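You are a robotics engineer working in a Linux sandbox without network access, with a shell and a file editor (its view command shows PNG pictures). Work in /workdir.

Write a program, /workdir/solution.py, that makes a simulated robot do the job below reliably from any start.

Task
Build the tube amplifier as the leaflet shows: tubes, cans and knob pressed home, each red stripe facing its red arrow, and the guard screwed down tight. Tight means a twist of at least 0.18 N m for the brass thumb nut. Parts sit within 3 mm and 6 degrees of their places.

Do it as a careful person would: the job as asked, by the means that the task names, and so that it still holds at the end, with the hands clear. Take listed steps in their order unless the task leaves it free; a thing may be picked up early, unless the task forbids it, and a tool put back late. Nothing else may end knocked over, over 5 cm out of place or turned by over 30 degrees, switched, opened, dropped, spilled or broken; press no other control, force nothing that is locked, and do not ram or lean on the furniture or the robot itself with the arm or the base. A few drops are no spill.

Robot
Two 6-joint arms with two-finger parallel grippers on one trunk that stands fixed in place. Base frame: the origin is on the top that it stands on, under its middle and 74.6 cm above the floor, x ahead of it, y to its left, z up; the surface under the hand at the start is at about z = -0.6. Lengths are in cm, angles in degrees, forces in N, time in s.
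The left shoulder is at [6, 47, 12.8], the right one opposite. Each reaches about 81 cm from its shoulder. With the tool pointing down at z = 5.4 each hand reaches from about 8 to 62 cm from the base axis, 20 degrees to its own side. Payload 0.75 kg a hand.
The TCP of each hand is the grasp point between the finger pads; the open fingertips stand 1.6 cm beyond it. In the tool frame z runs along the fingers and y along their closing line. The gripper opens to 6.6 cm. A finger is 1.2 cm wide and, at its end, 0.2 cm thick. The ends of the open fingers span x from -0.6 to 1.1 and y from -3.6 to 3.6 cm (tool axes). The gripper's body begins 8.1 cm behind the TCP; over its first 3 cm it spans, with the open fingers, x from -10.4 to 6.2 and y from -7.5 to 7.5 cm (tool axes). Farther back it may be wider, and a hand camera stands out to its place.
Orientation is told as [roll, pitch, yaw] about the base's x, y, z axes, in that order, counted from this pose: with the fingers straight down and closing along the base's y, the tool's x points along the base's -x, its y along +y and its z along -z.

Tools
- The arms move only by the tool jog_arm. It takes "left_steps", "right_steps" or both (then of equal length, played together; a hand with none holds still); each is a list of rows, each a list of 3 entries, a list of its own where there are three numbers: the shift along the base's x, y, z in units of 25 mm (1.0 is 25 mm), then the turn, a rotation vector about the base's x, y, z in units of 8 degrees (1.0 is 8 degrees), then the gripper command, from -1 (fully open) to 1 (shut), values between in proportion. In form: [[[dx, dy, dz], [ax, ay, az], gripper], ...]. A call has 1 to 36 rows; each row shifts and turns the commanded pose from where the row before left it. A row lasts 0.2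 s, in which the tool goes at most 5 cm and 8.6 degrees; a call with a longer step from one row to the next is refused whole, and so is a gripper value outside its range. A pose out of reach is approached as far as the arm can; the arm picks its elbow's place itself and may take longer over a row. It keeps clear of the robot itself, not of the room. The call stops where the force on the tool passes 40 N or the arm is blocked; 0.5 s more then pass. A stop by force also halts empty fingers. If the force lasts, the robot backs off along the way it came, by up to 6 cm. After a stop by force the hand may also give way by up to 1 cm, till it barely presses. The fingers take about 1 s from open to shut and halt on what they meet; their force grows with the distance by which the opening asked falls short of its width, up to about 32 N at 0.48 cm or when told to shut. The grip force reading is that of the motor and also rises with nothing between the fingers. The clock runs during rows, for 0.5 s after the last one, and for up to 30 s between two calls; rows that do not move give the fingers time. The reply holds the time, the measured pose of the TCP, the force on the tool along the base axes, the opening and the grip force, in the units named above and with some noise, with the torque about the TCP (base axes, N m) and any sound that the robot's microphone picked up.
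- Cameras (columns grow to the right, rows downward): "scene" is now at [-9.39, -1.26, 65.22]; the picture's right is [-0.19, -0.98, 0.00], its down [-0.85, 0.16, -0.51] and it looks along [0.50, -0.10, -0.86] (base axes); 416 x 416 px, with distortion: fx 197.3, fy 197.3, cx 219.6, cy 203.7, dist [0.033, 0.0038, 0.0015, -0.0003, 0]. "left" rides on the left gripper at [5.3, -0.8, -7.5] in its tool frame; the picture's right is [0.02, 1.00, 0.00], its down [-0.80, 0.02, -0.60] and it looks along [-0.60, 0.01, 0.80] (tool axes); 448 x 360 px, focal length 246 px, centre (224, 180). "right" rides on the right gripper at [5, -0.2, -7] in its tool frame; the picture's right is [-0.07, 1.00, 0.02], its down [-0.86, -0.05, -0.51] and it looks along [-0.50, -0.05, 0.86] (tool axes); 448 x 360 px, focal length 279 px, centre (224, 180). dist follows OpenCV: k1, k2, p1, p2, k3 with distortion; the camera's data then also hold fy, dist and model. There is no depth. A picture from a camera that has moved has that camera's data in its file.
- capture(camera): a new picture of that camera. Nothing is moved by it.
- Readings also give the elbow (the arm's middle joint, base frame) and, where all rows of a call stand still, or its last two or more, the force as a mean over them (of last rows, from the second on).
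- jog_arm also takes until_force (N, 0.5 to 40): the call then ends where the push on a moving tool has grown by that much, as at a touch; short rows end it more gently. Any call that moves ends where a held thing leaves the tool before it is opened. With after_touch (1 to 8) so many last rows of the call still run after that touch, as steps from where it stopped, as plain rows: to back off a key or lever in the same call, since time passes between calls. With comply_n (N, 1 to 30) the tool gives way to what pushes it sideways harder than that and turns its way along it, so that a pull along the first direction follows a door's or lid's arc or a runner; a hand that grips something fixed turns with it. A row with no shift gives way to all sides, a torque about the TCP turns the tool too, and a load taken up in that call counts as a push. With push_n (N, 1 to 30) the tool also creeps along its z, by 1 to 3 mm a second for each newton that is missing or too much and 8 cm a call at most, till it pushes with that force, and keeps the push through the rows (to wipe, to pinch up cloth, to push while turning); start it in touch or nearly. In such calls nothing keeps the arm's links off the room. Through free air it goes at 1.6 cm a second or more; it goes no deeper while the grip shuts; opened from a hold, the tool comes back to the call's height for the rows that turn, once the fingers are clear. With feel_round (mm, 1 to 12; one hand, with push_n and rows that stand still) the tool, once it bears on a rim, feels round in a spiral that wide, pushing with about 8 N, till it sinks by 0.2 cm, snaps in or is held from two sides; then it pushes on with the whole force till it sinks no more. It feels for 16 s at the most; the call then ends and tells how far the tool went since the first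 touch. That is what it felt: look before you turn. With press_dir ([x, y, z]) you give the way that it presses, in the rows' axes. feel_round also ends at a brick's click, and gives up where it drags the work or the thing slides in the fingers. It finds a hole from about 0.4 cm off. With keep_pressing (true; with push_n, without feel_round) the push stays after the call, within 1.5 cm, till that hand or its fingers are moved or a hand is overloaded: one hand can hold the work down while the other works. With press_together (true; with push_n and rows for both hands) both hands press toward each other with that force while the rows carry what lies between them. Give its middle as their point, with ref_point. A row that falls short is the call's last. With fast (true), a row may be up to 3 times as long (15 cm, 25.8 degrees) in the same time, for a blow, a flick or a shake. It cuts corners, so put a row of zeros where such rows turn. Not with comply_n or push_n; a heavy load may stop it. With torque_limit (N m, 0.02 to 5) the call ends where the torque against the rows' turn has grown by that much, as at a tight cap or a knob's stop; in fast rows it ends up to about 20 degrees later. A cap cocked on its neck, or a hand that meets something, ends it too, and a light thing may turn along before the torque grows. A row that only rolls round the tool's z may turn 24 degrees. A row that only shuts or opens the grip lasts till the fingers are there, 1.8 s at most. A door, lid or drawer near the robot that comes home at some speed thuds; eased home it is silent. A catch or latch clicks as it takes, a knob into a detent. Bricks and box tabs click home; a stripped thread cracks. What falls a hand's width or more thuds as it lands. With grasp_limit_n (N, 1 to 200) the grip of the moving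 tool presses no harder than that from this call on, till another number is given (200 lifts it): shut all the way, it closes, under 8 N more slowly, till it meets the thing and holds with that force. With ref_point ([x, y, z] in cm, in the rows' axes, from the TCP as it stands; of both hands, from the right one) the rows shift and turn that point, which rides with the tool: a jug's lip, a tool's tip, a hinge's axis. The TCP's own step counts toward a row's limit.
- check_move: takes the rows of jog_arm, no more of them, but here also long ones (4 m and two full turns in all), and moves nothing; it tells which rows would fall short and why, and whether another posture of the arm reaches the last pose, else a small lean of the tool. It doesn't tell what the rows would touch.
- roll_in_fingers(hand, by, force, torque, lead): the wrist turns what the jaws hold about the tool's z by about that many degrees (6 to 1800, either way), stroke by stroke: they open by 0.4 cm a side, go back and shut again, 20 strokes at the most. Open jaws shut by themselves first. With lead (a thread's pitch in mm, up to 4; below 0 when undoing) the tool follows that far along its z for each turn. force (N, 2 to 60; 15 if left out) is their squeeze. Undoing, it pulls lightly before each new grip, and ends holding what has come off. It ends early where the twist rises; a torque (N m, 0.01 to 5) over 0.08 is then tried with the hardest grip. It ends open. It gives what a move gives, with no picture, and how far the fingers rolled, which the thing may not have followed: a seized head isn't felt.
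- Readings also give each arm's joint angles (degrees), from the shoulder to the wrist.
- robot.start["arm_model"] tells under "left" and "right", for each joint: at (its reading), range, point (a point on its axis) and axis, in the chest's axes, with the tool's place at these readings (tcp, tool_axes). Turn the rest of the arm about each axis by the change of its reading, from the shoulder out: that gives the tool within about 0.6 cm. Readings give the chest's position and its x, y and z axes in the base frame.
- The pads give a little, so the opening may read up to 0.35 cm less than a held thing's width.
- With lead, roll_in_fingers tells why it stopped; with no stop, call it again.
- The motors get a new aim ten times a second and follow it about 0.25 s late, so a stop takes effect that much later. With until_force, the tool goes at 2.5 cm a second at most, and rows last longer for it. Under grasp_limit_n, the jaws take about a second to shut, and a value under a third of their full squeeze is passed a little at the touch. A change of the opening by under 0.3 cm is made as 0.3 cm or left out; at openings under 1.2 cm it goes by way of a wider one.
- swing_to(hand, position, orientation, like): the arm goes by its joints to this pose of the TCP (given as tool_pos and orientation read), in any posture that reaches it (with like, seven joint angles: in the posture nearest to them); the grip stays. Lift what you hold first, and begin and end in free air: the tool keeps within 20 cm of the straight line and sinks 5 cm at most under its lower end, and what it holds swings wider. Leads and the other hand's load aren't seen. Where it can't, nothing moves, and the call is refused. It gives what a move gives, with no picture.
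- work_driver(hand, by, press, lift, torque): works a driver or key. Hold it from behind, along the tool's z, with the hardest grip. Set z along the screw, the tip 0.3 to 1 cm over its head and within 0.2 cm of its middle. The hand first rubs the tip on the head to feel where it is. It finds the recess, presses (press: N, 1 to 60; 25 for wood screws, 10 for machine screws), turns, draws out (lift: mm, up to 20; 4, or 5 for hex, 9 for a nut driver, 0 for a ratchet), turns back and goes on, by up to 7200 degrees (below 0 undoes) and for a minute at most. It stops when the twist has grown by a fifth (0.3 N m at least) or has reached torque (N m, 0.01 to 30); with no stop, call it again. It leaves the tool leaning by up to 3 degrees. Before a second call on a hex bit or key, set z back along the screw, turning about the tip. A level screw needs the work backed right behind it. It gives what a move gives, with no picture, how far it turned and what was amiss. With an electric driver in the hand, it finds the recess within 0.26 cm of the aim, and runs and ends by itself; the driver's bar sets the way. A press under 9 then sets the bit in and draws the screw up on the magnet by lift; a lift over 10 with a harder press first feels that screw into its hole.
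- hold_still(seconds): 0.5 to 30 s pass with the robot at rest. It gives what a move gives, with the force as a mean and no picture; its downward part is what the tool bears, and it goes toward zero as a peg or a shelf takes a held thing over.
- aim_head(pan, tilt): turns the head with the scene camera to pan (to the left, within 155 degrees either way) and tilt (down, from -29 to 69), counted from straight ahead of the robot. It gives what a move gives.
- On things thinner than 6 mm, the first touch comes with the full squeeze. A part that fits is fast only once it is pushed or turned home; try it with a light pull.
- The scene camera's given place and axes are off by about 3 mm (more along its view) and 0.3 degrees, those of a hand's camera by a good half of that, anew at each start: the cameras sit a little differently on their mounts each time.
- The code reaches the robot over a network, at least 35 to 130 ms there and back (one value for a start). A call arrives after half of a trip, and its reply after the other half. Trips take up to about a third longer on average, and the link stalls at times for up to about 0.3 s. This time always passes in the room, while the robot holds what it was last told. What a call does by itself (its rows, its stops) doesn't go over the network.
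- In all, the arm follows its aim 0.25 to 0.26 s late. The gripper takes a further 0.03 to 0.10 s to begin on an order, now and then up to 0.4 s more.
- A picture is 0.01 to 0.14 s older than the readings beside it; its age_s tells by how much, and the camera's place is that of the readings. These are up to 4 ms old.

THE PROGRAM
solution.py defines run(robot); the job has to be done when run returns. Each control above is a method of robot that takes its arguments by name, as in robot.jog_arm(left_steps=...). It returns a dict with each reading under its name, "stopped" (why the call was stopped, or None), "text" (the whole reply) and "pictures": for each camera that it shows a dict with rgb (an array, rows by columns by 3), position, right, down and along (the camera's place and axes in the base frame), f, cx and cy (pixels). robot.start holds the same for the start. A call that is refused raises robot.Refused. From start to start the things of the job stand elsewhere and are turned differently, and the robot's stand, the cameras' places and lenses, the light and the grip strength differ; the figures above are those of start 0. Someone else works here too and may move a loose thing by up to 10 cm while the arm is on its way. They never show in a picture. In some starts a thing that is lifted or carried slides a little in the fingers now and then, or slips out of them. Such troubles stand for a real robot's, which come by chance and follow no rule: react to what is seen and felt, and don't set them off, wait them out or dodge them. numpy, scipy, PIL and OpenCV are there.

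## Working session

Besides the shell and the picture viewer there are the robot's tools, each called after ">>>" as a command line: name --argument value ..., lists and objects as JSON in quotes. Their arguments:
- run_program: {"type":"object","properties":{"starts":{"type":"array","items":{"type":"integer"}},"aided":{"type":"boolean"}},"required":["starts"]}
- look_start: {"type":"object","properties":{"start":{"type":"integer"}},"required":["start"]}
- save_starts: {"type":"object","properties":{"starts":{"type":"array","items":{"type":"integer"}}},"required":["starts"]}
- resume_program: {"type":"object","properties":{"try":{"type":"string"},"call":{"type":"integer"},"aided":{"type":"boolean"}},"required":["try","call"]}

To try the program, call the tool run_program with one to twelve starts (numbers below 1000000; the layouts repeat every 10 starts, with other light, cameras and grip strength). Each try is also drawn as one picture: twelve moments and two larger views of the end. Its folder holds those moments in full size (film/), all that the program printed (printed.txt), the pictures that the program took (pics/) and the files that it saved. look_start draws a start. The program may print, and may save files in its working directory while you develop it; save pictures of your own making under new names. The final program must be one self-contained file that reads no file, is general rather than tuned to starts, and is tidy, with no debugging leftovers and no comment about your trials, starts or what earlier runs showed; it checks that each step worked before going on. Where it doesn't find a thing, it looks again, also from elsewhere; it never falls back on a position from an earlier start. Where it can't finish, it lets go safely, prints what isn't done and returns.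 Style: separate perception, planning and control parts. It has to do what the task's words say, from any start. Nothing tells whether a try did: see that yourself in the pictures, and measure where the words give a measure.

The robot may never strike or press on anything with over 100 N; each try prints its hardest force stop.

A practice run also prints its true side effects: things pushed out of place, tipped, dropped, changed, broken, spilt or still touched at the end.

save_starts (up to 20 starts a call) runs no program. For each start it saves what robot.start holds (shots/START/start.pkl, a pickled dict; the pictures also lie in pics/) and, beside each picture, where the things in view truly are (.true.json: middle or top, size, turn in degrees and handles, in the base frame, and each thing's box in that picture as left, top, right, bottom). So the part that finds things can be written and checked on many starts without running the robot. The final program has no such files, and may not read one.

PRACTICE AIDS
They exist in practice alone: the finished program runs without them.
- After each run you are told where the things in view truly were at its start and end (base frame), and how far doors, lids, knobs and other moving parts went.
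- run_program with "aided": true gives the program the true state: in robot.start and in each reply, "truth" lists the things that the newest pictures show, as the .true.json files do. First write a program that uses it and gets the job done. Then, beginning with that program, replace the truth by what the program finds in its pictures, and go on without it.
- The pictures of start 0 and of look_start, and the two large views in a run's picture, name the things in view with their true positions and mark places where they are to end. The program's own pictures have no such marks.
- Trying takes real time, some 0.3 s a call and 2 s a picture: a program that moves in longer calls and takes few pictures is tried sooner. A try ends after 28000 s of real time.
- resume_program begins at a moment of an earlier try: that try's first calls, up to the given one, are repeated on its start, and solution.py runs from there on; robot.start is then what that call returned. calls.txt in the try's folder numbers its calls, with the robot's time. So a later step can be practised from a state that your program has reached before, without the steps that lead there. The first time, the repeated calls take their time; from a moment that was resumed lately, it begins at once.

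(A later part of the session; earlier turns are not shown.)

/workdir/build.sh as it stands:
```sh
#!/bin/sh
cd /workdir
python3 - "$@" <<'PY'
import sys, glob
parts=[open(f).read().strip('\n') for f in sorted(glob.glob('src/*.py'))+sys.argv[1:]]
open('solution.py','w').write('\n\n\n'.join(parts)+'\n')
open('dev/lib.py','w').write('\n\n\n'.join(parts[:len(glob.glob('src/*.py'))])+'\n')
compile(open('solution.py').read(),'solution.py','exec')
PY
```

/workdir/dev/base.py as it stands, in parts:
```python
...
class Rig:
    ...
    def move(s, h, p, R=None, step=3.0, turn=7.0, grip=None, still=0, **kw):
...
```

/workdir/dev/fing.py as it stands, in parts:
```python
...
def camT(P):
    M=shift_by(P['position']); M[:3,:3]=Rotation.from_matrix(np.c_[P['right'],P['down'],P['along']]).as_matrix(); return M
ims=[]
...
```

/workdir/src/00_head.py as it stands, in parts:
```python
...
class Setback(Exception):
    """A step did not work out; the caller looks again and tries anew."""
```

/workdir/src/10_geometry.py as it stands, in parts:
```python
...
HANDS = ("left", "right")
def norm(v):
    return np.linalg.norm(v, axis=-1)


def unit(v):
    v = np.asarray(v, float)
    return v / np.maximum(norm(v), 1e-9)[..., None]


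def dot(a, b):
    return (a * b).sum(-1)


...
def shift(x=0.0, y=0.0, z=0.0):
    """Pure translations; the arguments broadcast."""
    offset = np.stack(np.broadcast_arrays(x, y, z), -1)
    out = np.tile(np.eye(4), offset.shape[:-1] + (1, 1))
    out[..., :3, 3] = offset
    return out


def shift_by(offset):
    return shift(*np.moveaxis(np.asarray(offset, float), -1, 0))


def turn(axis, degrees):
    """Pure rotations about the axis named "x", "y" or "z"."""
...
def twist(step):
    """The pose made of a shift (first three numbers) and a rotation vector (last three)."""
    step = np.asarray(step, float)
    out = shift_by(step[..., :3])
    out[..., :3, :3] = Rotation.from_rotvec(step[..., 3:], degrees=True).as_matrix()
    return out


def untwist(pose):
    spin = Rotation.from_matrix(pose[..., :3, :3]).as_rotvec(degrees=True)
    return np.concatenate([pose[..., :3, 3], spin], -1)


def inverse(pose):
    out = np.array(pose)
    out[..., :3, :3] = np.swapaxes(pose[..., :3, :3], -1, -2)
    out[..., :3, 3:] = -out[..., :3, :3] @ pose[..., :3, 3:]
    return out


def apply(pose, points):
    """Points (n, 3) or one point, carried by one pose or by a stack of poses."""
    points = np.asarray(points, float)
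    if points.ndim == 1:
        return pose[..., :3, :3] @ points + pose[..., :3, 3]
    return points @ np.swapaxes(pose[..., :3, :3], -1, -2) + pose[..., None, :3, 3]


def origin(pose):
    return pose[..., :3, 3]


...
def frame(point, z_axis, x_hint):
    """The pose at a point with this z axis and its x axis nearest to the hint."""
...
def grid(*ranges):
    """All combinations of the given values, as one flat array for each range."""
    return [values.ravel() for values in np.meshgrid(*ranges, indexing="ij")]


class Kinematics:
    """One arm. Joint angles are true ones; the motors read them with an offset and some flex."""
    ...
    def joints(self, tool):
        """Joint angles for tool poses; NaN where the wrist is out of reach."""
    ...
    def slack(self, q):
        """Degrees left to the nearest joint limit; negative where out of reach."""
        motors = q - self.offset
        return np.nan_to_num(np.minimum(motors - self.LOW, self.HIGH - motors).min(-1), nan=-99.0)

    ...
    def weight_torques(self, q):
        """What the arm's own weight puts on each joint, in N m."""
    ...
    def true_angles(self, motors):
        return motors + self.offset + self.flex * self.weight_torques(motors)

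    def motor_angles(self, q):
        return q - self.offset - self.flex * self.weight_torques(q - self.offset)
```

View /tmp/m.png

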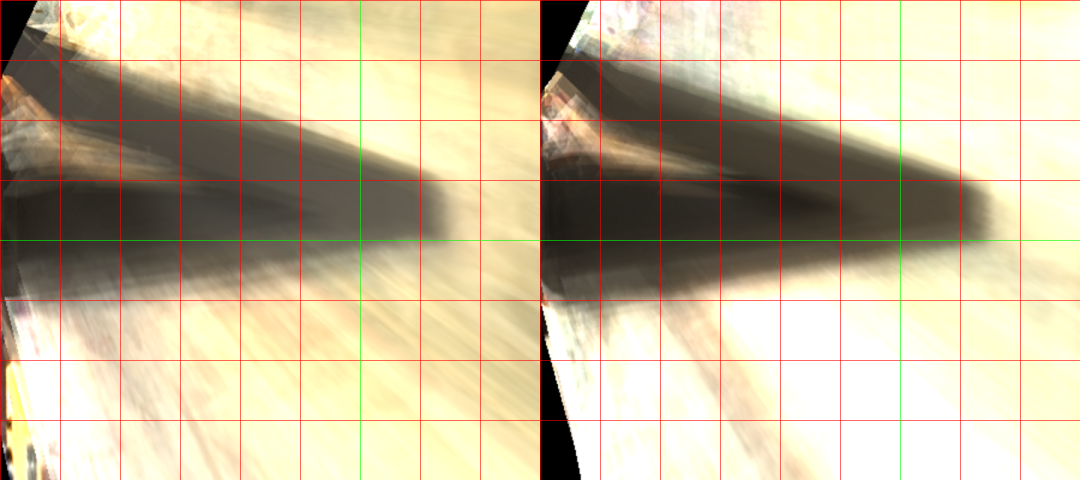

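```bash
cd /workdir && cat > src/20_shapes.py <<'EOF'
# ======================================================================================
# Shapes of the kit and of the robot
# ======================================================================================

# Edge samples of a shape. Across an edge, along `outward`, the picture grows in `colour`;
# a colour of zeros stands for any change.
Edges = namedtuple("Edges", "points tangents outward colour")

GREY = np.full(3, 1 / 3)
ANY_COLOUR = np.zeros(3)


def join(edges):
    return Edges(*map(np.concatenate, zip(*edges)))


def choose(edges, keep):
    return Edges(*(values[keep] for values in edges))


def line_edge(start, end, outward, colour, count):
    start, end = np.asarray(start, float), np.asarray(end, float)
    points = start + (np.arange(count)[:, None] + 0.5) / count * (end - start)
    return Edges(points, *(np.tile(v, (count, 1)).astype(float)
                           for v in (unit(end - start), outward, colour)))


def circle_edge(centre, radius, colour, count):
    outward = turn("z", np.arange(count) * 360.0 / count)[:, :3, 0]
    return Edges(centre + radius * outward, np.cross(Z, outward), outward,
                 np.tile(colour, (count, 1)))


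def facing(edges, eye):
    """Cosine between each edge's outward direction and the way to the eye."""
    return dot(unit(eye - edges.points), edges.outward)


def hole_edges(centre, radius, depth, colour, count, eye):
    """The outline of what shows through an upright hole whose top rim is at `centre`."""
    rims = [np.asarray(centre, float), np.asarray(centre, float) - depth * Z]
    edges = []
    for rim, other in (rims, rims[::-1]):
        edge = circle_edge(rim, radius, colour, count)
        rays = eye - edge.points
        crossing = edge.points + rays * ((other[2] - rim[2]) / rays[:, 2:])
        edges.append(choose(edge, norm(crossing - other) < radius))
    return join(edges)


@dataclass
class Solid:
    """A box, or a cylinder about its z axis, given by its middle and its half sizes."""
    pose: np.ndarray
    half: np.ndarray
    round: bool = False

    def moved(self, pose):
        return Solid(pose @ self.pose, self.half, self.round)

    def scaled(self, scale):
        pose = self.pose.copy()
        pose[:3, 3] *= scale
        return Solid(pose, self.half * scale, self.round)

    def grown(self, margin):
        return Solid(self.pose, self.half + margin, self.round)

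    def distance(self, points):
        local = np.abs((points - origin(self.pose)) @ self.pose[:3, :3])
        x, y, z = np.moveaxis(local, -1, 0)
        beyond = ([np.hypot(x, y) - self.half[0]] if self.round
                  else [x - self.half[0], y - self.half[1]]) + [z - self.half[2]]
        outside = np.sqrt(sum(np.maximum(d, 0) ** 2 for d in beyond))
        return outside + np.minimum(np.maximum.reduce(beyond), 0)

    def hides(self, points, eye):
        """Which of the points cannot be seen from the eye."""
        starts = (points - origin(self.pose)) @ self.pose[:3, :3]
        rays = (eye - points) @ self.pose[:3, :3]
        rays[np.abs(rays) < 1e-9] = 1e-9
        near, far = np.sort([(-self.half - starts) / rays, (self.half - starts) / rays], axis=0)
        if self.round:
            square = dot(rays[:, :2], rays[:, :2])
            middle = -dot(starts[:, :2], rays[:, :2]) / square
            spread = middle ** 2 - (dot(starts[:, :2], starts[:, :2]) - self.half[0] ** 2) / square
            chord = np.sign(spread) * np.sqrt(np.abs(spread))
            near[:, 0], far[:, 0] = middle - chord, middle + chord
        return np.minimum(far.min(1), 1) > np.maximum(near.max(1), 0)


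def box(low, high):
    low, high = np.asarray(low, float), np.asarray(high, float)
    return Solid(shift_by((low + high) / 2), (high - low) / 2)


def post(x, y, radius, bottom, top):
    return Solid(shift(x, y, (bottom + top) / 2), np.array([radius, radius, (top - bottom) / 2]), True)


class Chassis:
    """The origin is the middle of the top plate; x runs from V1 to V4, y from knob to transformer."""

    HEIGHT = 5.0
    ROW = -0.5
    SOCKET_TOP = 0.93
    ROD_X, ROD_TOP, ROD_RADIUS = 10.8, 12.05, 0.3
    LARGE_X, SMALL_X = 2.8, 7.2
    CAN_X, CAN_Y = 8.5, 5.2
    KNOB_Y, SHAFT_TOP = -6.0, 1.4

    def edges(self, eye):
        edges = []
        for side in (-1, 1):
            edges.append(line_edge([side * 11.47, -8, -0.1], [side * 11.47, 8, -0.1], side * X, -GREY, 24))
            rim = line_edge([-11, side * 8.49, -0.12], [11, side * 8.49, -0.12], side * Y, -GREY, 32)
            edges.append(choose(rim, facing(rim, eye) < -0.02))
            for x, outer, inner in ((self.LARGE_X, 1.69, 0.99), (self.SMALL_X, 1.19, 0.69)):
                edges.append(circle_edge([side * x, self.ROW, self.SOCKET_TOP], outer, -Z, 20))
                edges.append(hole_edges([side * x, self.ROW, 0.86], inner, 0.09, GREY, 20, eye))
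            for height, sense in ((0.9, -1), (0.0, 1)):
                ring = circle_edge([side * self.CAN_X, self.CAN_Y, height], 1.33, GREY, 28)
                edges.append(choose(ring, sense * facing(ring, eye) > 0))
            x = side * self.LARGE_X
            edges += [line_edge([x + lean * 0.06, -2.36, 0], [x + lean * 0.28, -2.96, 0], [lean, 0.4, 0], Y, 3)
                      for lean in (-1, 1)]
            edges.append(line_edge([x - 0.2, -3.1, 0], [x + 0.2, -3.1, 0], -Y, Y, 3))
        return join(edges)

    def body(self):
        return box([-12.9, -8.7, -self.HEIGHT], [12.9, 8.7, 0])

    def transformer(self):
        return [box([-3.7, 2.7, 0], [3.7, 7.7, 5.9]), box([-4.1, 4.0, 0], [4.1, 6.4, 6.4])]

    def rods(self):
        return [post(side * self.ROD_X, self.ROW, self.ROD_RADIUS, 0, self.ROD_TOP) for side in (-1, 1)]

    def screens(self):
        return self.transformer() + self.rods()

    def solids(self):
        sockets = [post(side * x, y, radius, 0, self.SOCKET_TOP) for side in (-1, 1) for x, y, radius in (
            (self.LARGE_X, self.ROW, 1.7), (self.SMALL_X, self.ROW, 1.2), (self.CAN_X, self.CAN_Y, 1.35))]
        shaft = post(0, self.KNOB_Y, 0.3, 0, self.SHAFT_TOP)
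        return [self.body(), shaft] + sockets + self.transformer() + self.rods()


CHASSIS = Chassis()

FULL_OPENING = 6.6
# cross-sections of a finger in the tool frame: z, least and greatest x, thickness
FINGER = np.array([[1.6, -0.3, 0.95, 0.3], [-0.5, -0.6, 1.7, 0.9], [-3.0, -1.2, 2.5, 1.7],
                   [-5.5, -1.6, 3.3, 2.2]])


def finger_corners(opening, side):
    return np.array([[x, side * (opening / 2 + y), z]
                     for z, low, high, thickness in FINGER for x in (low, high) for y in (0, thickness)])
EOF
cat > src/30_vision.py <<'EOF'
# ======================================================================================
# Perception: pictures and the fitting of shapes to their edges
# ======================================================================================

def camera_pose(picture):
    pose = shift_by(picture["position"])
    axes = np.column_stack([picture["right"], picture["down"], picture["along"]])
    pose[:3, :3] = Rotation.from_matrix(axes).as_matrix()
    return pose


def sample(image, pixels):
    """Bilinear lookup at an array of (column, row) pairs; zero outside the image."""
    flat = pixels.reshape(-1, 2).astype(np.float32)
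    padded = np.pad(flat, ((0, 1024 - len(flat) % 1024), (0, 0))).reshape(-1, 1024, 2)
    values = cv2.remap(image, padded, None, cv2.INTER_LINEAR)
    return values.reshape((-1,) + image.shape[2:])[:len(flat)].reshape(pixels.shape[:-1] + image.shape[2:])


class View:
    """A picture without distortion, its camera's pose, and which of its pixels show the work."""

    def __init__(self, picture, pose):
        self.pose = pose
        self.focal = picture["f"]
        self.centre = np.array([picture["cx"], picture["cy"]]) - 0.5
        rgb = np.ascontiguousarray(picture["rgb"])
        if "dist" in picture:
            lens = np.array([[self.focal, 0, self.centre[0]],
                             [0, picture.get("fy", self.focal), self.centre[1]], [0, 0, 1]])
            ideal = np.array([[self.focal, 0, self.centre[0]], [0, self.focal, self.centre[1]], [0, 0, 1]])
            maps = cv2.initUndistortRectifyMap(lens, np.asarray(picture["dist"], float), None, ideal,
                                               rgb.shape[1::-1], cv2.CV_32FC1)
            rgb = cv2.remap(rgb, *maps, cv2.INTER_CUBIC)
        self.rgb = rgb
        self.image = cv2.GaussianBlur(rgb.astype(np.float32), (0, 0), 0.7)
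        self.clear = np.zeros(rgb.shape[:2], np.uint8)
        self.clear[3:-3, 3:-3] = 1

    @property
    def eye(self):
        return origin(self.pose)

    def local(self, points):
        return (points - self.eye) @ self.pose[:3, :3]

    def pixels(self, points):
        local = self.local(points)
        return local[..., :2] / np.maximum(local[..., 2:], 0.1) * self.focal + self.centre

    def rays(self, pixels):
        flat = (pixels - self.centre) / self.focal
        return np.concatenate([flat, np.ones_like(flat[..., :1])], -1) @ self.pose[:3, :3].T

    def on_level(self, pixels, height):
        rays = self.rays(np.asarray(pixels, float))
        return self.eye + rays * (height - self.eye[2]) / np.minimum(rays[..., 2:], -1e-3)

    def blank(self, corners, border):
        """Marks what the hull of these corners covers as not showing the work."""
        hull = cv2.convexHull(np.clip(self.pixels(corners), -5000, 5000).astype(np.int32))
        cv2.fillConvexPoly(self.clear, hull, 0)
        cv2.polylines(self.clear, [hull], True, 0, 2 * border + 1)

    def sees(self, points, screens=()):
        seen = sample(self.clear, self.pixels(points)) > 0
        for solid in screens:
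            seen &= ~solid.hides(points, self.eye)
        return seen

    def normals(self, pose, edges):
        """Pixels of the edges of a shape at one pose or many, and their outward unit normals."""
        pixels = self.pixels(apply(pose, edges.points))
        along = self.pixels(apply(pose, edges.points + 0.01 * edges.tangents)) - pixels
        out = self.pixels(apply(pose, edges.points + 0.01 * edges.outward)) - pixels
        normals = unit(along[..., ::-1] * [-1, 1])
        return pixels, normals * np.where(dot(normals, out) < 0, -1, 1)[..., None]


def visible_edges(shape, scale, pose, view, screens=()):
    """The edges of a shape that the view should show, in the shape's frame and at its scale."""
    edges = shape.edges(apply(inverse(pose), view.eye) / scale)
    edges = edges._replace(points=edges.points * scale)
    screens = [*screens, *(solid.scaled(scale).moved(pose).grown(0.15) for solid in shape.screens())]
    return choose(edges, view.sees(apply(pose, edges.points), screens))


def edge_strength(change, colour):
    """How well changes of colour across edges agree with what is expected there."""
    return np.where(colour.any(-1), dot(change, colour), norm(change) / np.sqrt(3))


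def nearest_edges(view, pixels, normals, colour, reach):
    """Offsets along the normals to the picture's edges, and the strengths of those edges."""
    steps = np.arange(-reach - 1, reach + 1.01, 0.5)
    profiles = sample(view.image, pixels[:, None] + steps[:, None] * normals[:, None])
    strength = edge_strength(profiles[:, 2:] - profiles[:, :-2], colour[:, None])
    before, here, after = strength[:, :-2], strength[:, 1:-1], strength[:, 2:]
    steps = steps[2:-2]
    peaks = np.where((here >= before) & (here > after), np.maximum(here, 0), 0)
    best = np.arange(len(pixels)), np.argmax(np.sqrt(peaks) * np.exp(-0.7 * (steps / reach) ** 2), 1)
    bend = np.minimum(before[best] - 2 * here[best] + after[best], -1e-6)
    return steps[best[1]] + 0.25 * np.clip((before[best] - after[best]) / bend, -1, 1), peaks[best]


def edge_scores(view, edges, poses, blur):
    """For each pose, the summed agreement of the edges with the picture smoothed by `blur` pixels."""
    smooth = cv2.GaussianBlur(view.image, (0, 0), blur)
    scores = np.zeros(len(poses))
    if not len(edges.points):
        return scores
    slopes = [cv2.Sobel(smooth, cv2.CV_32F, *order, scale=np.hypot(blur, 1) / 8) * view.clear[..., None]
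              for order in ((1, 0), (0, 1))]
    for first in range(0, len(poses), 1000):
        pixels, normals = view.normals(poses[first:first + 1000], edges)
        right, down = (sample(slope, pixels) for slope in slopes)
        across = right * normals[..., :1] + down * normals[..., 1:]
        along = down * normals[..., :1] - right * normals[..., 1:]
        strength = edge_strength(across, edges.colour) - np.abs(edge_strength(along, edges.colour))
        scores[first:first + 1000] = np.tanh(strength / 10).sum(-1)
    return scores


# information: inverse covariance of the pose's twist from the pictures alone;
# support: the share of the expected edges that were found; count: how many were expected
Fit = namedtuple("Fit", "pose information support count")


def fit_shape(shape, scale, guess, views, spread, reaches=(6, 4, 3, 2), screens=(), start=None):
    """The pose near the guess at which the shape's edges lie on those of the pictures.

    `spread` is how far the guess may be off, along and about the axes of the shape.
    """
    pose = guess if start is None else start
    prior = np.diag(1.0 / np.square(spread))
    for reach in reaches:
        rows, offsets, found = [], [], []
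        for view in views:
            edges = visible_edges(shape, scale, pose, view, screens)
            pixels, normals = view.normals(pose, edges)
            offset, strength = nearest_edges(view, pixels, normals, edges.colour, reach)
            nudged = view.pixels(apply(pose @ twist(1e-3 * np.eye(6)), edges.points))
            rows.append(dot(nudged - pixels, normals).T / 1e-3)
            offsets.append(offset)
            found.append(strength > 2.5)
        rows, offsets, found = map(np.concatenate, (rows, offsets, found))
        drift, step = untwist(inverse(guess) @ pose), np.zeros(6)
        for tolerance in reach * np.array([1.0, 0.6, 0.4, 0.25, 0.2]):
            weights = found / (1 + ((offsets - rows @ step) / tolerance) ** 2) / (2.5 * tolerance) ** 2
            information = rows.T @ (rows * weights[:, None])
            step = np.linalg.solve(information + prior, rows.T @ (weights * offsets) - prior @ drift)
        pose = pose @ twist(step)
    agreeing = found & (np.abs(offsets - rows @ step) < 0.8)
    return Fit(pose, information, agreeing.sum() / max(len(agreeing), 1), len(agreeing))


def find_chassis_near(view, scale, guess, screens=()):
    """Fits the chassis in a view whose camera may be turned by several degrees."""
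    edges = visible_edges(CHASSIS, scale, guess, view, screens)
    nod, pan, roll = grid(np.arange(-8, 8.1, 1.0), np.arange(-8, 8.1, 1.0), np.arange(-6, 6.1, 3.0))
    poses = view.pose @ turn("x", nod) @ turn("y", pan) @ turn("z", roll) @ inverse(view.pose) @ guess
    best = poses[np.argmax(edge_scores(view, choose(edges, slice(None, None, 2)), poses, 2.0))]
    return fit_shape(CHASSIS, scale, best, [view], [2, 2, 2, 4, 4, 4], (10, 7, 5, 3, 2, 2), screens)
EOF
cat > src/35_calibration.py <<'EOF'
# ======================================================================================
# Perception: calibration of arms and hand cameras on the chassis
# ======================================================================================

# seen: the chassis at nominal size in the camera's frame; place: counts the places it has stood at
Sighting = namedtuple("Sighting", "hand motors seen information place")


class Calibration:
    """Finds joint offsets, flex, camera mounts, the kit's scale and the chassis' pose together."""

    # what is known beforehand of an arm: joint offsets, flex in degrees for a N m, camera mount
    ARM_MEAN = np.r_[np.zeros(6), [0, 0.04, 0.1, 0.2, 0.2, 0], np.zeros(6)]
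    ARM_SPREAD = np.r_[[1, 1, 1, 3, 3, 3], [0.001, 0.05, 0.08, 0.3, 0.3, 0.01], [0.2, 0.2, 0.3, 0.2, 0.2, 0.2]]
    ENCODER_NOISE = 0.035

    def __init__(self, arms, chassis, scale):
        self.arms = arms
        self.first_scale = self.scale = scale
        self.guesses = [chassis]
        self.chassis = chassis
        self.sightings = []
        self.state = np.zeros(2 * len(self.ARM_SPREAD) + 5)
        self.covariance = np.eye(len(self.state))

    def unpack(self, state):
        """Sets the arms to this state; returns the scale and the chassis' poses in it."""
        for arm, values in zip(self.arms.values(), state[:36].reshape(2, -1)):
            arm.kinematics.offset, arm.kinematics.flex, mount = np.split(
                self.ARM_MEAN + self.ARM_SPREAD * values, 3)
            arm.mount = arm.given_mount @ twist(mount)
        places = [guess @ shift(x, y, state[37]) @ turn("z", 2 * yaw) for guess, (x, y, yaw)
                  in zip(self.guesses, state[38:].reshape(-1, 3) * self.place_spreads())]
        return self.first_scale * (1 + 0.04 * state[36]), places

    def place_spreads(self):
        return np.array([0.7] + [5.0] * (len(self.guesses) - 1))[:, None]

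    def add(self, hand, motors, view, fit):
        seen = inverse(view.pose) @ fit.pose
        seen[:3, 3] /= self.scale
        arm = self.arms[hand].kinematics
        wobble = arm.jacobian(motors, origin(fit.pose)) * self.ENCODER_NOISE
        back = fit.pose[:3, :3].T
        wobble = np.vstack([back @ np.radians(wobble[:3]), back @ wobble[3:]])
        covariance = (np.linalg.inv(fit.information + 0.01 * np.eye(6)) + wobble @ wobble.T
                      + np.diag(np.square([0.01, 0.01, 0.02, 0.05, 0.05, 0.02])))
        self.sightings.append(Sighting(hand, motors, seen, np.linalg.inv(covariance), len(self.guesses) - 1))
        self.solve()

    def solve(self):
        roots = np.array([np.linalg.cholesky(s.information).T for s in self.sightings])
        motors = np.array([s.motors for s in self.sightings])
        hands = np.array([s.hand for s in self.sightings])

        def residuals(state):
            scale, places = self.unpack(state)
            seen = np.array([s.seen for s in self.sightings])
            seen[:, :3, 3] *= scale
            for hand, arm in self.arms.items():
                own = hands == hand
                seen[own] = arm.camera(arm.kinematics.true_angles(motors[own])) @ seen[own]
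            errors = untwist(inverse(np.array(places)[[s.place for s in self.sightings]]) @ seen)
            return np.concatenate([(roots @ errors[..., None]).ravel(), state])

        result = least_squares(residuals, self.state, loss="soft_l1", f_scale=2.5, max_nfev=10)
        self.state, self.misfit = result.x, result.fun[:-len(result.x)].reshape(-1, 6)
        self.covariance = np.linalg.inv(result.jac.T @ result.jac)
        self.scale, places = self.unpack(self.state)
        self.chassis = places[-1]
EOF
cat > src/60_control.py <<'EOF'
# ======================================================================================
# Control: moving the soft arms accurately
# ======================================================================================

class Arm:
    """Drives one arm along joint paths, making up for the sag and the friction of its joints."""

    STIFFNESS = np.radians([43.0, 265.0, 227.0, 10.6, 37.0, 10.4])     # N m for a degree
    FRICTION = np.array([0.13, 0.50, 0.37, 0.07, 0.16, 0.11])          # degrees
    FRICTION_BY_LOAD = np.array([0.0, 0.075, 0.0, 0.25, 0.2, 0.0])     # degrees for a N m
    SAG = np.array([0.0, 0.26, 0.25, 0.0, 0.04, 0.0])
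    SAG_BY_LOAD = np.array([0.0, 0.184, 0.0, 0.52, 0.39, 0.0])

    def __init__(self, robot, hand):
        self.robot, self.hand = robot, hand
        self.kinematics = Kinematics(hand, robot.start)
        self.read(robot.start)
        picture = robot.start["pictures"].get(hand) or robot.capture(camera=hand)["pictures"][hand]
        self.focal = picture["f"]
        self.given_mount = inverse(self.kinematics.tool(self.motors)) @ camera_pose(picture)
        self.mount = self.given_mount
        self.sense = np.zeros(6)
        self.strain = np.zeros(6)
        self.asked_opening = self.opening
        self.at_rest = True

    def read(self, reply):
        """Takes the motor angles that best agree with the rounded readings of joints and tool."""
        motors = np.delete(np.array(reply[self.hand + "_joint angles"], float), 2)
        attitude = Rotation.from_euler("xyz", reply[self.hand + "_orientation"], degrees=True)
        tool = self.kinematics.tool(motors)
        spin = attitude * Rotation.from_matrix(np.diag([-1.0, 1.0, -1.0]) @ tool[:3, :3].T)
        weights = np.repeat([1 / 0.01, 1 / np.radians(0.03)], 3)
        errors = np.r_[reply[self.hand + "_tool_pos"] - origin(tool), spin.as_rotvec()] * weights
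        rows = np.radians(self.kinematics.jacobian(motors)) * weights[:, None]
        self.motors = motors + np.linalg.solve(rows.T @ rows + np.eye(6) / 0.03 ** 2, rows.T @ errors)
        self.opening = reply[self.hand + "_opening"]
        self.reply = reply

    @property
    def q(self):
        return self.kinematics.true_angles(self.motors)

    @property
    def pose(self):
        return self.kinematics.tool(self.q)

    def camera(self, q):
        return self.kinematics.tool(q) @ self.mount

    def aim(self, q, sense):
        """The motor aim under which joints that move in this sense come to rest at q."""
        load = self.kinematics.weight_torques(q)
        return (self.kinematics.motor_angles(q) - self.SAG - self.SAG_BY_LOAD * load
                + sense * (self.FRICTION + self.FRICTION_BY_LOAD * np.abs(load)))

    def send(self, aims, **options):
        """Jogs from the first aim through the others. Returns False if the robot stopped the move."""
        poses = self.kinematics.tool(np.array(aims))
        shifts = np.diff(origin(poses), axis=0) / 2.5
        turns = untwist(poses[1:] @ inverse(poses[:-1]))[:, 3:] / 8.0
        grip = float(np.clip(1 - 2 * self.asked_opening / FULL_OPENING, -1, 1))
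        rows = [[a.tolist(), b.tolist(), grip] for a, b in zip(shifts, turns)]
        for first in range(0, len(rows), 36):
            self.read(self.robot.jog_arm(**{self.hand + "_steps": rows[first:first + 36]}, **options))
            if self.reply["stopped"]:
                self.sense, self.strain = np.zeros(6), np.zeros(6)
                return False
        return True

    def paced(self, waypoints, speed):
        """One set of joint angles for each row, easing in and out, at `speed` cm a row at most."""
        knots = np.array([self.q, *waypoints])
        dense = np.concatenate([np.linspace(a, b, 24, endpoint=False) for a, b in zip(knots, knots[1:])]
                               + [knots[-1:]])
        poses = self.kinematics.tool(dense)
        steps = untwist(inverse(poses[:-1]) @ poses[1:])
        lengths = np.maximum.reduce([norm(steps[:, :3]), norm(steps[:, 3:]) / 1.8,
                                     np.abs(np.diff(dense, axis=0)).max(1) / 2.2])
        way = np.r_[0, np.cumsum(lengths + 1e-9)]
        count = int(np.ceil(way[-1] / speed + (1.3 if way[-1] > speed / 2 else 0)))
        shares = np.minimum.reduce([np.ones(count), 0.6 * np.arange(1, count + 1), 0.37 * np.arange(count, 0, -1)])
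        stations = np.cumsum(shares) / shares.sum() * way[-1]
        return np.column_stack([np.interp(stations, way, angles) for angles in dense.T])

    def follow(self, waypoints, speed=3.5, rest=0, force=None):
        """Goes through joint waypoints, then stays for `rest` rows. With a force (a vector), the
        aim ends so far beyond the last waypoint that the tool, if held there, presses with it."""
        path = self.paced(waypoints, speed)
        strain = np.zeros(6)
        if force is not None:
            strain = self.kinematics.jacobian(path[-1])[:3].T @ force / 100 / self.STIFFNESS
        strains = np.linspace(self.strain, strain, len(path) + 1)
        senses = [self.sense]
        for change in np.diff([self.q, *path], axis=0):
            senses.append(np.where(np.abs(change) > 0.004, np.sign(change), senses[-1]))
        aims = list(self.aim(np.array([self.q, *path]), np.array(senses)) + strains)
        self.sense, self.strain, self.at_rest = senses[-1], strain, rest >= 3
        return self.send(aims + aims[-1:] * rest)

    def straight(self, target, count=None):
        """Joint waypoints along the straight way to a tool pose."""
        start = self.pose
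        step = untwist(inverse(start) @ target)
        count = count or int(np.ceil(max(norm(step[:3]), norm(step[3:]) / 3) + 1e-6))
        path = self.kinematics.joints(start @ twist(np.outer(np.arange(1, count + 1) / count, step)))
        if self.kinematics.slack(path).min() < -3 or np.abs(np.diff([self.q, *path], axis=0)).max() > 40:
            raise Setback(f"the {self.hand} arm cannot go straight to its goal")
        return path

    def glide(self, target, speed=1.0, rest=0, force=None):
        return self.follow(self.straight(target), speed, rest, force)

    def settle(self, target, point=np.zeros(3), tolerance=0.05, tries=6):
        """Creeps till a point of the tool is within the tolerance of where the target pose has it."""
        for _ in range(tries):
            miss = apply(target, point) - apply(self.pose, point)
            lean = untwist(target @ inverse(self.pose))[3:]
            if norm(miss * [1, 1, 0.5]) < tolerance and norm(lean) < 0.5 + 4 * tolerance:
                return
            self.follow([self.q + self.nudge(miss, lean, apply(self.pose, point))], rest=3)

    def nudge(self, miss, lean, point):
        """A small change of the joints that corrects the tool, reversing as few of them as it can."""
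        jacobian = self.kinematics.jacobian(self.q, point)
        weights = np.array([1, 1, 0.5, 0.12, 0.12, 0.12])
        rows = np.vstack([np.radians(jacobian[:3]), jacobian[3:]]) * weights[:, None]
        wanted = np.r_[miss, lean] * weights
        options = []
        for moving in itertools.product((0.0, 1.0), repeat=6):
            used = rows * moving
            change = np.linalg.solve(used.T @ used + 1e-3 * np.eye(6), used.T @ wanted)
            doubt = moving * (0.02 + 0.15 * self.FRICTION * (change * self.sense <= 0))
            options.append((np.sum((used @ change - wanted) ** 2) + np.sum((rows * doubt) ** 2), change))
        return min(options, key=lambda option: option[0])[1]

    def set_opening(self, opening, **options):
        self.asked_opening = opening
        self.at_rest = True
        return self.send([self.motors] * 3, **options)

    def look(self):
        """A picture from the hand's camera, with the arm at rest and the fingers blanked."""
        if not self.at_rest:
            self.read(self.robot.hold_still(seconds=0.6))
            self.at_rest = True
        view = View(self.robot.capture(camera=self.hand)["pictures"][self.hand], self.camera(self.q))
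        for side in (-1, 1):
            view.blank(apply(self.pose, finger_corners(self.opening, side)), 6)
        return view
EOF
cat > dev/util.py <<'EOF'
import pickle, time, os, traceback
np.set_printoptions(precision=2, suppress=True, linewidth=200)
_LOG = []
def log(*a):
    with open('log.txt', 'a') as f: print(*a, file=f)
class Spy:
    """records the replies of the robot"""
    def __init__(s, robot):
        s._r = robot; s.start = robot.start; s.Refused = robot.Refused; s.truth = {}; s.n = 0; s.clock = 0
        s._note(robot.start)
    def _note(s, r):
        if r.get('truth'): s.truth = r['truth']
        s.clock = r.get('clock', s.clock)
    def __getattr__(s, name):
        def call(**kw):
            r = getattr(s._r, name)(**kw); s.n += 1; s._note(r)
            known = ('clock', 'left_', 'right_', 'chest', 'head pan', 'taken', 'left joints allow', 'right joints allow')
            extra = [l for l in r['text'].split('\n') if not l.startswith(known)]
            if extra: log('   #', s.n, name, s.clock, extra)
            return r
        return call
def true_things(robot, name): return [t for t in robot.truth if t['name'] == name]
def keep(view, tag, **kw):
    _LOG.append(dict(rgb=view.rgb, pose=view.pose, f=view.focal, c=view.centre + .5, clear=np.packbits(view.clear), tag=tag, **kw)); return len(_LOG) - 1
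def flush(): pickle.dump(_LOG, open('views.pkl', 'wb'))
def true_chassis(robot):
    t = true_things(robot, 'amplifier chassis')[0]; s = true_things(robot, 'amplifier project board')[0]['size'][0] / 82
    return shift(t['centre'][0], t['centre'][1], t['foot_top_z'][0] + 5 * s) @ turn('z', t['yaw']), s
HOME = np.array([0, -25, 95, 0, 100, 0.])
def quick_calibration(robot, arms, n=8):
    C, s = true_chassis(robot)
    cal = Calibration(arms, C, 0.96)
    rng = np.random.default_rng(0)
    for h, arm in arms.items(): arm.follow([HOME])
    for h, arm in arms.items():
        N = 4000
        cams = shift_by(origin(C)) @ turn('z', rng.uniform(0, 360, N)) @ turn('y', 180 - rng.uniform(0, 55, N)) @ shift(z=-rng.uniform(22, 40, N)) @ turn('z', rng.uniform(0, 360, N)) @ turn('x', -14)
        tools = cams @ inverse(arm.mount); q = arm.kinematics.joints(tools)
        pts = apply(tools, np.array([[0, 0, 1.6], [-10.4, 0, -8], [6, 0, -7], [0, 7.5, -8], [0, -7.5, -8], [0, 0, -25]]))
        ok = (arm.kinematics.slack(q) > 3) & (pts[..., 2].min(1) > 22) & (pts[..., 0].max(1) < 58) & (abs(q[:, 3]) < 80) & (abs(q[:, 5]) < 140)
        q = q[ok]; chosen = [q[np.argmin(norm(q - np.median(q, 0)))]]
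        W = np.array([2, 2, 1.5, 1.2, 1.5, .6])
        while len(chosen) < n: chosen.append(q[np.argmax(np.min([norm((q - c) * W) for c in chosen], 0))])
        while chosen:
            c = chosen.pop(int(np.argmin([abs(c - arm.q).max() for c in chosen])))
            mid = (c + arm.q) / 2; mid[1] -= 8
            arm.follow([mid, c], rest=4)
            v = arm.look(); f = find_chassis_near(v, cal.scale, cal.chassis)
            keep(v, 'cal', hand=h, motors=arm.motors, fit=f.pose)
            log('cal', h, arm.q.round(0), 'sup %.2f' % f.support, f.count, untwist(inverse(cal.chassis) @ f.pose))
            if f.support > .6 and f.count > 100: cal.add(h, arm.motors, v, f)
        mid = (HOME + arm.q) / 2; mid[1] -= 10
        arm.follow([mid, HOME])
    log('scale', cal.scale, s, 'chassis err', untwist(inverse(C) @ cal.chassis), 'misfit', cal.misfit.std(0), robot.clock)
    for h, arm in arms.items(): log(h, arm.kinematics.offset, arm.kinematics.flex, untwist(inverse(arm.given_mount) @ arm.mount))
    return cal
def guarded(f):
    def run(robot):
        try: f(Spy(robot))
        except Exception: log(traceback.format_exc()); print(traceback.format_exc()[-600:])
        flush()
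    return run
EOF
cat > dev/e5.py <<'EOF'
@guarded
def run(robot):
    arms = {h: Arm(robot, h) for h in HANDS}
    cal = quick_calibration(robot, arms)
    L, R = arms['left'], arms['right']
    rng = np.random.default_rng(1)
    DOWN = turn('y', 180)
    for k in range(5):
        T = shift(rng.uniform(25, 45), rng.uniform(15, 40), 22) @ turn('z', rng.uniform(-90, 30)) @ turn('y', -rng.uniform(0, 40)) @ DOWN
        L.follow([L.kinematics.joints(shift(z=3) @ T)]); L.glide(T, rest=3)
        e = []
        for i in range(6):
            e.append(((apply(L.pose, 4 * Z) - apply(T, 4 * Z)) * 10).round(1)); L.settle(T, 4 * Z, 0.04, 1)
        log('settle', *e)
    T = shift(26, 8, 26) @ DOWN
    cam = frame([26, -17, 33], [0, 1, 0], [-1, 0, 0]) @ turn('x', -14)
    for roll in (0, 180):
        q = R.kinematics.joints(cam @ turn('x', 14) @ turn('z', roll) @ turn('x', -14) @ inverse(R.mount))
        if R.kinematics.slack(q) > 0 and abs(q[5]) < 120: break
    log(q)
    R.follow([q], rest=4)
    for yaw, op in ((0, 6.6), (-90, 6.6), (-90, 2.5), (-180, 2.5)):
        L.follow([L.kinematics.joints(shift(26, 8, 26) @ turn('z', yaw) @ DOWN)], rest=4); L.set_opening(op); L.at_rest = False
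        keep(L.look(), 'own', tool=L.pose, opening=L.opening)
        keep(R.look(), 'gripper', tool=L.pose, opening=L.opening)
EOF
./build.sh dev/util.py dev/e5.py
```

```text
(no output)
```

>>> run_program --starts '[6,4]' --aided true

```text
start 6: the program ran to its end; ended at 194 s after 96 calls; force stops 0; side effects: none; picture: runs/007_start6/film.png
truly, at the start (base frame, cm): amplifier chassis middle [44.0, 18.8, 9.0], turned -77.0 degrees; guard pillar middle [45.8, -5.1, 5.8], turned -138.0 degrees; guard pillar middle [43.5, -11.1, 5.8], turned 70.0 degrees; tube guard middle [23.8, -7.9, 2.4], turned -94.0 degrees; large vacuum tube middle [45.7, 42.5, 2.3], turned 171.0 degrees; large vacuum tube middle [51.6, 38.1, 2.3], turned -28.0 degrees; small vacuum tube middle [23.4, 37.7, 0.8], turned -167.0 degrees; small vacuum tube middle [18.1, 56.7, 0.8], turned -14.0 degrees; capacitor can middle [49.2, 50.1, 2.0], turned 66.0 degrees; capacitor can middle [23.2, 59.2, 1.0], turned 112.0 degrees; brass thumb nut middle [19.3, -8.6, 1.6], turned -132.0 degrees; brass thumb nut middle [24.0, 14.4, 1.6], turned -154.0 degrees; volume knob middle [19.7, 36.8, 0.7], turned -107.0 degrees; amplifier project board middle [38.5, 15.2, 1.3], turned -99.0 degrees; duster middle [25.6, -39.5, 1.3], its own corners [[20.1, -36.7, 1.1], [19.7, -44.9, -0.1], [34.4, -34.0, -0.1], [30.1, -26.2, 0.1]], 32% lying open; amplifier leaflet middle [69.8, 29.8, 13.6], turned -97.0 degrees
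truly, at the end (base frame, cm): amplifier chassis middle [44.0, 18.8, 9.0], turned -77.0 degrees; guard pillar middle [45.8, -5.1, 5.8], turned -138.0 degrees; guard pillar middle [43.5, -11.1, 5.8], turned 70.0 degrees; tube guard middle [23.8, -7.9, 2.4], turned -94.0 degrees; large vacuum tube middle [45.7, 42.5, 2.3], turned 171.0 degrees; large vacuum tube middle [51.6, 38.1, 2.3], turned -28.0 degrees; small vacuum tube middle [23.4, 37.7, 0.8], turned -167.0 degrees; small vacuum tube middle [18.1, 56.7, 0.8], turned -14.0 degrees; capacitor can middle [49.2, 50.1, 2.0], turned 66.0 degrees; capacitor can middle [23.2, 59.2, 1.0], turned 112.0 degrees; brass thumb nut middle [19.3, -8.6, 1.6], turned -132.0 degrees; brass thumb nut middle [24.0, 14.4, 1.6], turned -154.0 degrees; volume knob middle [19.7, 36.8, 0.7], turned -107.0 degrees; amplifier project board middle [38.5, 15.2, 1.3], turned -99.0 degrees

start 4: the program ran to its end; ended at 183 s after 92 calls; force stops 0; side effects: none; picture: runs/007_start4/film.png
truly, at the start (base frame, cm): amplifier chassis middle [40.2, 12.2, 8.4], turned -85.0 degrees; guard pillar middle [45.1, -14.6, 5.2], turned -15.0 degrees; guard pillar middle [43.5, -21.6, 5.2], turned -178.0 degrees; tube guard middle [26.5, -17.4, 1.8], turned 88.0 degrees; large vacuum tube middle [43.9, 31.0, 1.7], turned 31.0 degrees; large vacuum tube middle [41.0, 47.1, 1.6], turned 131.0 degrees; small vacuum tube middle [17.2, 19.8, 0.3], turned -140.0 degrees; small vacuum tube middle [15.2, 28.8, 0.3], turned -14.0 degrees; capacitor can middle [46.4, 35.9, 1.5], turned -68.0 degrees; capacitor can middle [18.1, 15.4, 0.5], turned -1.0 degrees; brass thumb nut middle [38.2, -28.1, 1.0], turned -40.0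 degrees; brass thumb nut middle [32.1, -20.4, 1.0], turned 139.0 degrees; volume knob middle [24.0, 10.1, 1.1], turned 81.0 degrees; duster middle [30.9, -48.2, 0.8], its own corners [[25.2, -46.2, 0.5], [25.8, -54.3, -0.6], [39.0, -41.7, -0.6], [33.7, -34.5, -0.5]], 32% lying open; amplifier project board middle [36.9, 7.7, 0.7], turned -90.0 degrees; amplifier leaflet middle [66.2, 25.9, 13.0], turned -90.0 degrees
truly, at the end (base frame, cm): amplifier chassis middle [40.2, 12.2, 8.4], turned -85.0 degrees; guard pillar middle [45.1, -14.6, 5.2], turned -15.0 degrees; guard pillar middle [43.5, -21.6, 5.2], turned -178.0 degrees; tube guard middle [26.5, -17.4, 1.8], turned 88.0 degrees; large vacuum tube middle [43.9, 31.0, 1.7], turned 31.0 degrees; large vacuum tube middle [41.0, 47.1, 1.6], turned 131.0 degrees; small vacuum tube middle [17.2, 19.8, 0.3], turned -140.0 degrees; small vacuum tube middle [15.2, 28.8, 0.3], turned -14.0 degrees; capacitor can middle [46.4, 35.9, 1.5], turned -68.0 degrees; capacitor can middle [18.1, 15.4, 0.5], turned -1.0 degrees; brass thumb nut middle [38.2, -28.1, 1.0], turned -40.0 degrees; brass thumb nut middle [32.1, -20.4, 1.0], turned 139.0 degrees; volume knob middle [24.0, 10.1, 1.1], turned 81.0 degrees; amplifier project board middle [36.9, 7.7, 0.7], turned -90.0 degrees
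```

```bash
cd /workdir; for d in $(ls -d runs/*|tail -2); do echo $d; sed 's/  */ /g' $d/log.txt; done
```

```text
runs/007_start4
cal left [ 42. 8. 74. 0. 92. -26.] sup 0.99 291 [ 0.3 -0.79 0.08 -1.73 -1.19 -1.15]
cal left [ 85. 38. 39. -56. 116. -97.] sup 0.96 285 [-0.35 0.04 -0.08 -1.1 0.38 0.57]
cal left [ 8. -33. 125. 31. 60. -114.] sup 0.92 278 [-0.18 -0.46 -0.26 -0.12 0.23 -0.04]
cal left [ 78. -44. 135. -50. 52. -109.] sup 0.98 275 [ 0.29 -0.04 0.33 -0.35 -0.37 -0.2 ]
cal left [ 91. -11. 104. -35. 85. 77.] sup 0.89 284 [ 0.18 0.01 0.05 -0.37 0.05 0.17]
cal left [ 47. -44. 134. 10. 37. 125.] sup 0.98 279 [-0.02 -0.03 -0. -0.31 0.07 0.01]
cal left [ -3. 12. 85. 55. 90. 133.] sup 0.96 239 [ 0. -0.07 -0.11 -0.07 -0.44 0.09]
cal left [ 39. 38. 27. 16. 113. 129.] sup 0.99 328 [-0. -0.01 -0.02 -0.52 -0.4 -0.14]
cal right [ 63. 18. 64. -14. 71. -46.] sup 1.00 276 [-0.19 -1.02 0.08 -1.35 1.29 0.66]
cal right [ 97. 38. 48. -63. 96. -37.] sup 0.99 284 [-0.43 -0.29 0.1 0.62 0.25 0.97]
cal right [ 72. -9. 117. -62. 29. -41.] sup 0.95 273 [-0.17 -0.01 0.32 0.05 0.44 -0.04]
cal right [ 39. 42. 30. 27. 85. -120.] sup 0.99 228 [-0. -0.5 0.07 -0.61 0.18 0.39]
cal right [ 35. 10. 79. 34. 57. -136.] sup 1.00 233 [ 0.07 0. 0.03 -0.5 -0.09 0.13]
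cal right [ 41. 4. 91. 48. 50. 122.] sup 1.00 253 [ 0.11 -0.06 -0.06 -0.39 0.07 0.03]
cal right [ 29. 39. 34. 53. 91. 135.] sup 1.00 266 [-0.03 -0.08 -0.02 -0.42 0.21 0.16]
cal right [ 85. 42. 19. -26. 97. 134.] sup 0.97 288 [-0.03 0.1 0.08 0.47 0.41 0.3 ]
scale 0.9597583154896664 0.9573170731707317 chassis err [ 0.05 0.07 -0.29 0. 0. -0.13] misfit [0.66 0.55 0.37 0.8 0.6 0.65] 95.5
left [ 0.95 0.57 -0.52 -1.81 -0.71 1.53] [ 0. 0.01 0.1 0.03 -0.07 -0. ] [ 0.13 -0.04 -0.15 0.28 -0.05 -0.06]
right [ 0.48 0.57 -0.7 -2.17 0.72 0.72] [-0. -0.02 0.09 0.29 0.28 0. ] [ 0.16 -0.05 0.24 0.19 0.26 0.16]
settle [ 0.4 0.1 -0.9] [-0.4 0.6 -0.4] [ 0.2 -0.5 -0.3] [0.7 0.1 0.3] [-0.4 -0.6 0.4] [-0.3 -0.5 0.2]
settle [-0.2 -0.6 0.6] [-0.3 -0.5 -0.6] [-0.2 1.3 -1.1] [-0.4 -0.8 0.6] [-0.1 -0.4 0.6] [1.2 1.2 0.4]
settle [ 1.5 0.4 -2.3] [-0.3 0.9 0.1] [-0.2 -0.5 1.2] [1.1 0.2 1.8] [-0.6 -0.7 1.5] [-0.6 -0.7 1.4]
settle [-0.2 0. 0.5] [-0.2 0. 0.5] [-0.2 0. 0.5] [-0.2 0. 0.5] [-0.2 0. 0.5] [-0.2 0. 0.5]
settle [-0. -1.6 -0.1] [ 0.2 -0.2 -1.2] [-0.3 0.3 0. ] [-0.1 0.4 0.2] [0.6 0.2 0.1] [-0.7 -0.8 0.3]
[ 45.3 -15.88 109.35 65.32 41. -80.38]
runs/007_start6
cal left [ 37. 5. 78. 1. 94. -11.] sup 0.99 274 [-0.59 -0.79 -0.12 -1.72 0.2 -0.99]
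cal left [ 12. -45. 136. 47. 49. 78.] sup 1.00 274 [ 0.41 -0.02 0.31 0.11 -0.11 -0.11]
cal left [-12. 20. 75. 54. 94. 132.] sup 1.00 232 [ 0.02 0.36 -0.04 -0.13 -0.1 0.16]
cal left [ 32. 36. 23. 11. 113. 137.] sup 1.00 314 [ 0.05 -0.03 -0.08 0.22 0.13 0.06]
cal left [ 83. -5. 104. -42. 74. 139.] sup 0.96 275 [-0.07 0.05 0.01 0.29 0.16 0.02]
cal left [ -8. -25. 117. 31. 71. -124.] sup 0.99 239 [ 0.01 0.03 0.05 -0.05 -0.27 -0.02]
cal left [ 49. -55. 140. -30. 39. -138.] sup 1.00 267 [ 0.03 0.01 -0.09 0.05 -0.14 0.01]
cal left [ 88. 21. 74. -60. 100. -134.] sup 0.96 287 [-0.03 0.05 -0.05 0.23 0.11 -0.1 ]
cal right [ 39. 38. 35. 30. 88. -34.] sup 0.99 281 [-0.39 -0.85 1.2 -1.87 2.37 -1.05]
cal right [ 73. 24. 55. -20. 77. 9.] sup 0.98 277 [-0.45 -0.31 -0.13 -0.01 0.33 0.57]
cal right [58. 12. 83. 16. 40. 70.] sup 0.96 274 [ 0.25 -0.09 -0.2 -0.3 0.01 0.26]
cal right [ 73. 40. 24. -13. 83. 108.] sup 0.98 289 [-0.05 0.1 -0.04 -0.41 0.23 0.25]
cal right [ 36. 29. 57. 49. 63. 131.] sup 0.98 249 [-0. -0.16 -0.12 -0.13 0.4 0.31]
cal right [ 69. 4. 101. -50. 30. -57.] sup 1.00 266 [-0.1 0.1 0.11 0.13 0.3 -0.05]
cal right [ 39. 26. 54. 28. 66. -130.] sup 1.00 240 [-0.04 0.01 -0.08 -0.07 0.33 0.09]
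cal right [ 70. 29. 55. -25. 57. -135.] sup 1.00 275 [ 0.02 -0.06 -0.02 -0.1 0.1 0.13]
scale 0.9656736404915176 0.9597560975609757 chassis err [ 0.26 0.13 -0.28 0. 0. -0.61] misfit [0.59 0.62 0.39 0.41 0.53 0.54] 103.0
left [ 0.86 -0.01 -0.2 -1.24 -1.5 1.06] [0. 0.01 0.13 0.43 0.28 0. ] [-0.04 0.22 0.2 0.02 -0.07 -0.06]
right [ 0.34 0.2 0.24 -2.4 -0.11 -1.5 ] [ 0. -0. 0.07 0.19 0.35 0. ] [-0.08 -0.14 0.27 0.06 0.04 0.02]
settle [-0. 0.6 0.8] [ 0.3 0.8 -0.5] [ 0.1 -0.3 -2. ] [-0.6 0. -0. ] [-0.5 -0.9 0.8] [ 0.8 -0.4 0.7]
settle [-0.3 -0.8 1.4] [ 0.6 0.3 -0.4] [-0.2 -0.3 -0.9] [0.5 0.1 1.5] [-1. -1. 1.] [ 0.1 0.5 -1. ]
settle [ 0.3 -2. 1.1] [-1.2 0.8 -0.6] [ 0.9 0.1 -0.4] [ 0.5 -0.3 -1.3] [ 0. -0.5 1.1] [-0.2 -0.4 1.3]
settle [ 0.5 0.6 -1.1] [-0.6 -1.2 -0.7] [ 0. 1. -1.] [-0.1 -0.3 1.7] [-0.6 -0.3 -0.6] [-0.6 0.4 -0.9]
settle [ 0.9 -0.5 0.3] [-1.1 -0.5 -1.6] [-0.1 -0.2 -0. ] [-0.1 -0.2 -0. ] [-0.1 -0.2 -0. ] [-0.1 -0.2 -0. ]
[ 45.71 -16.35 109.6 67.42 43.88 -84.27]
```

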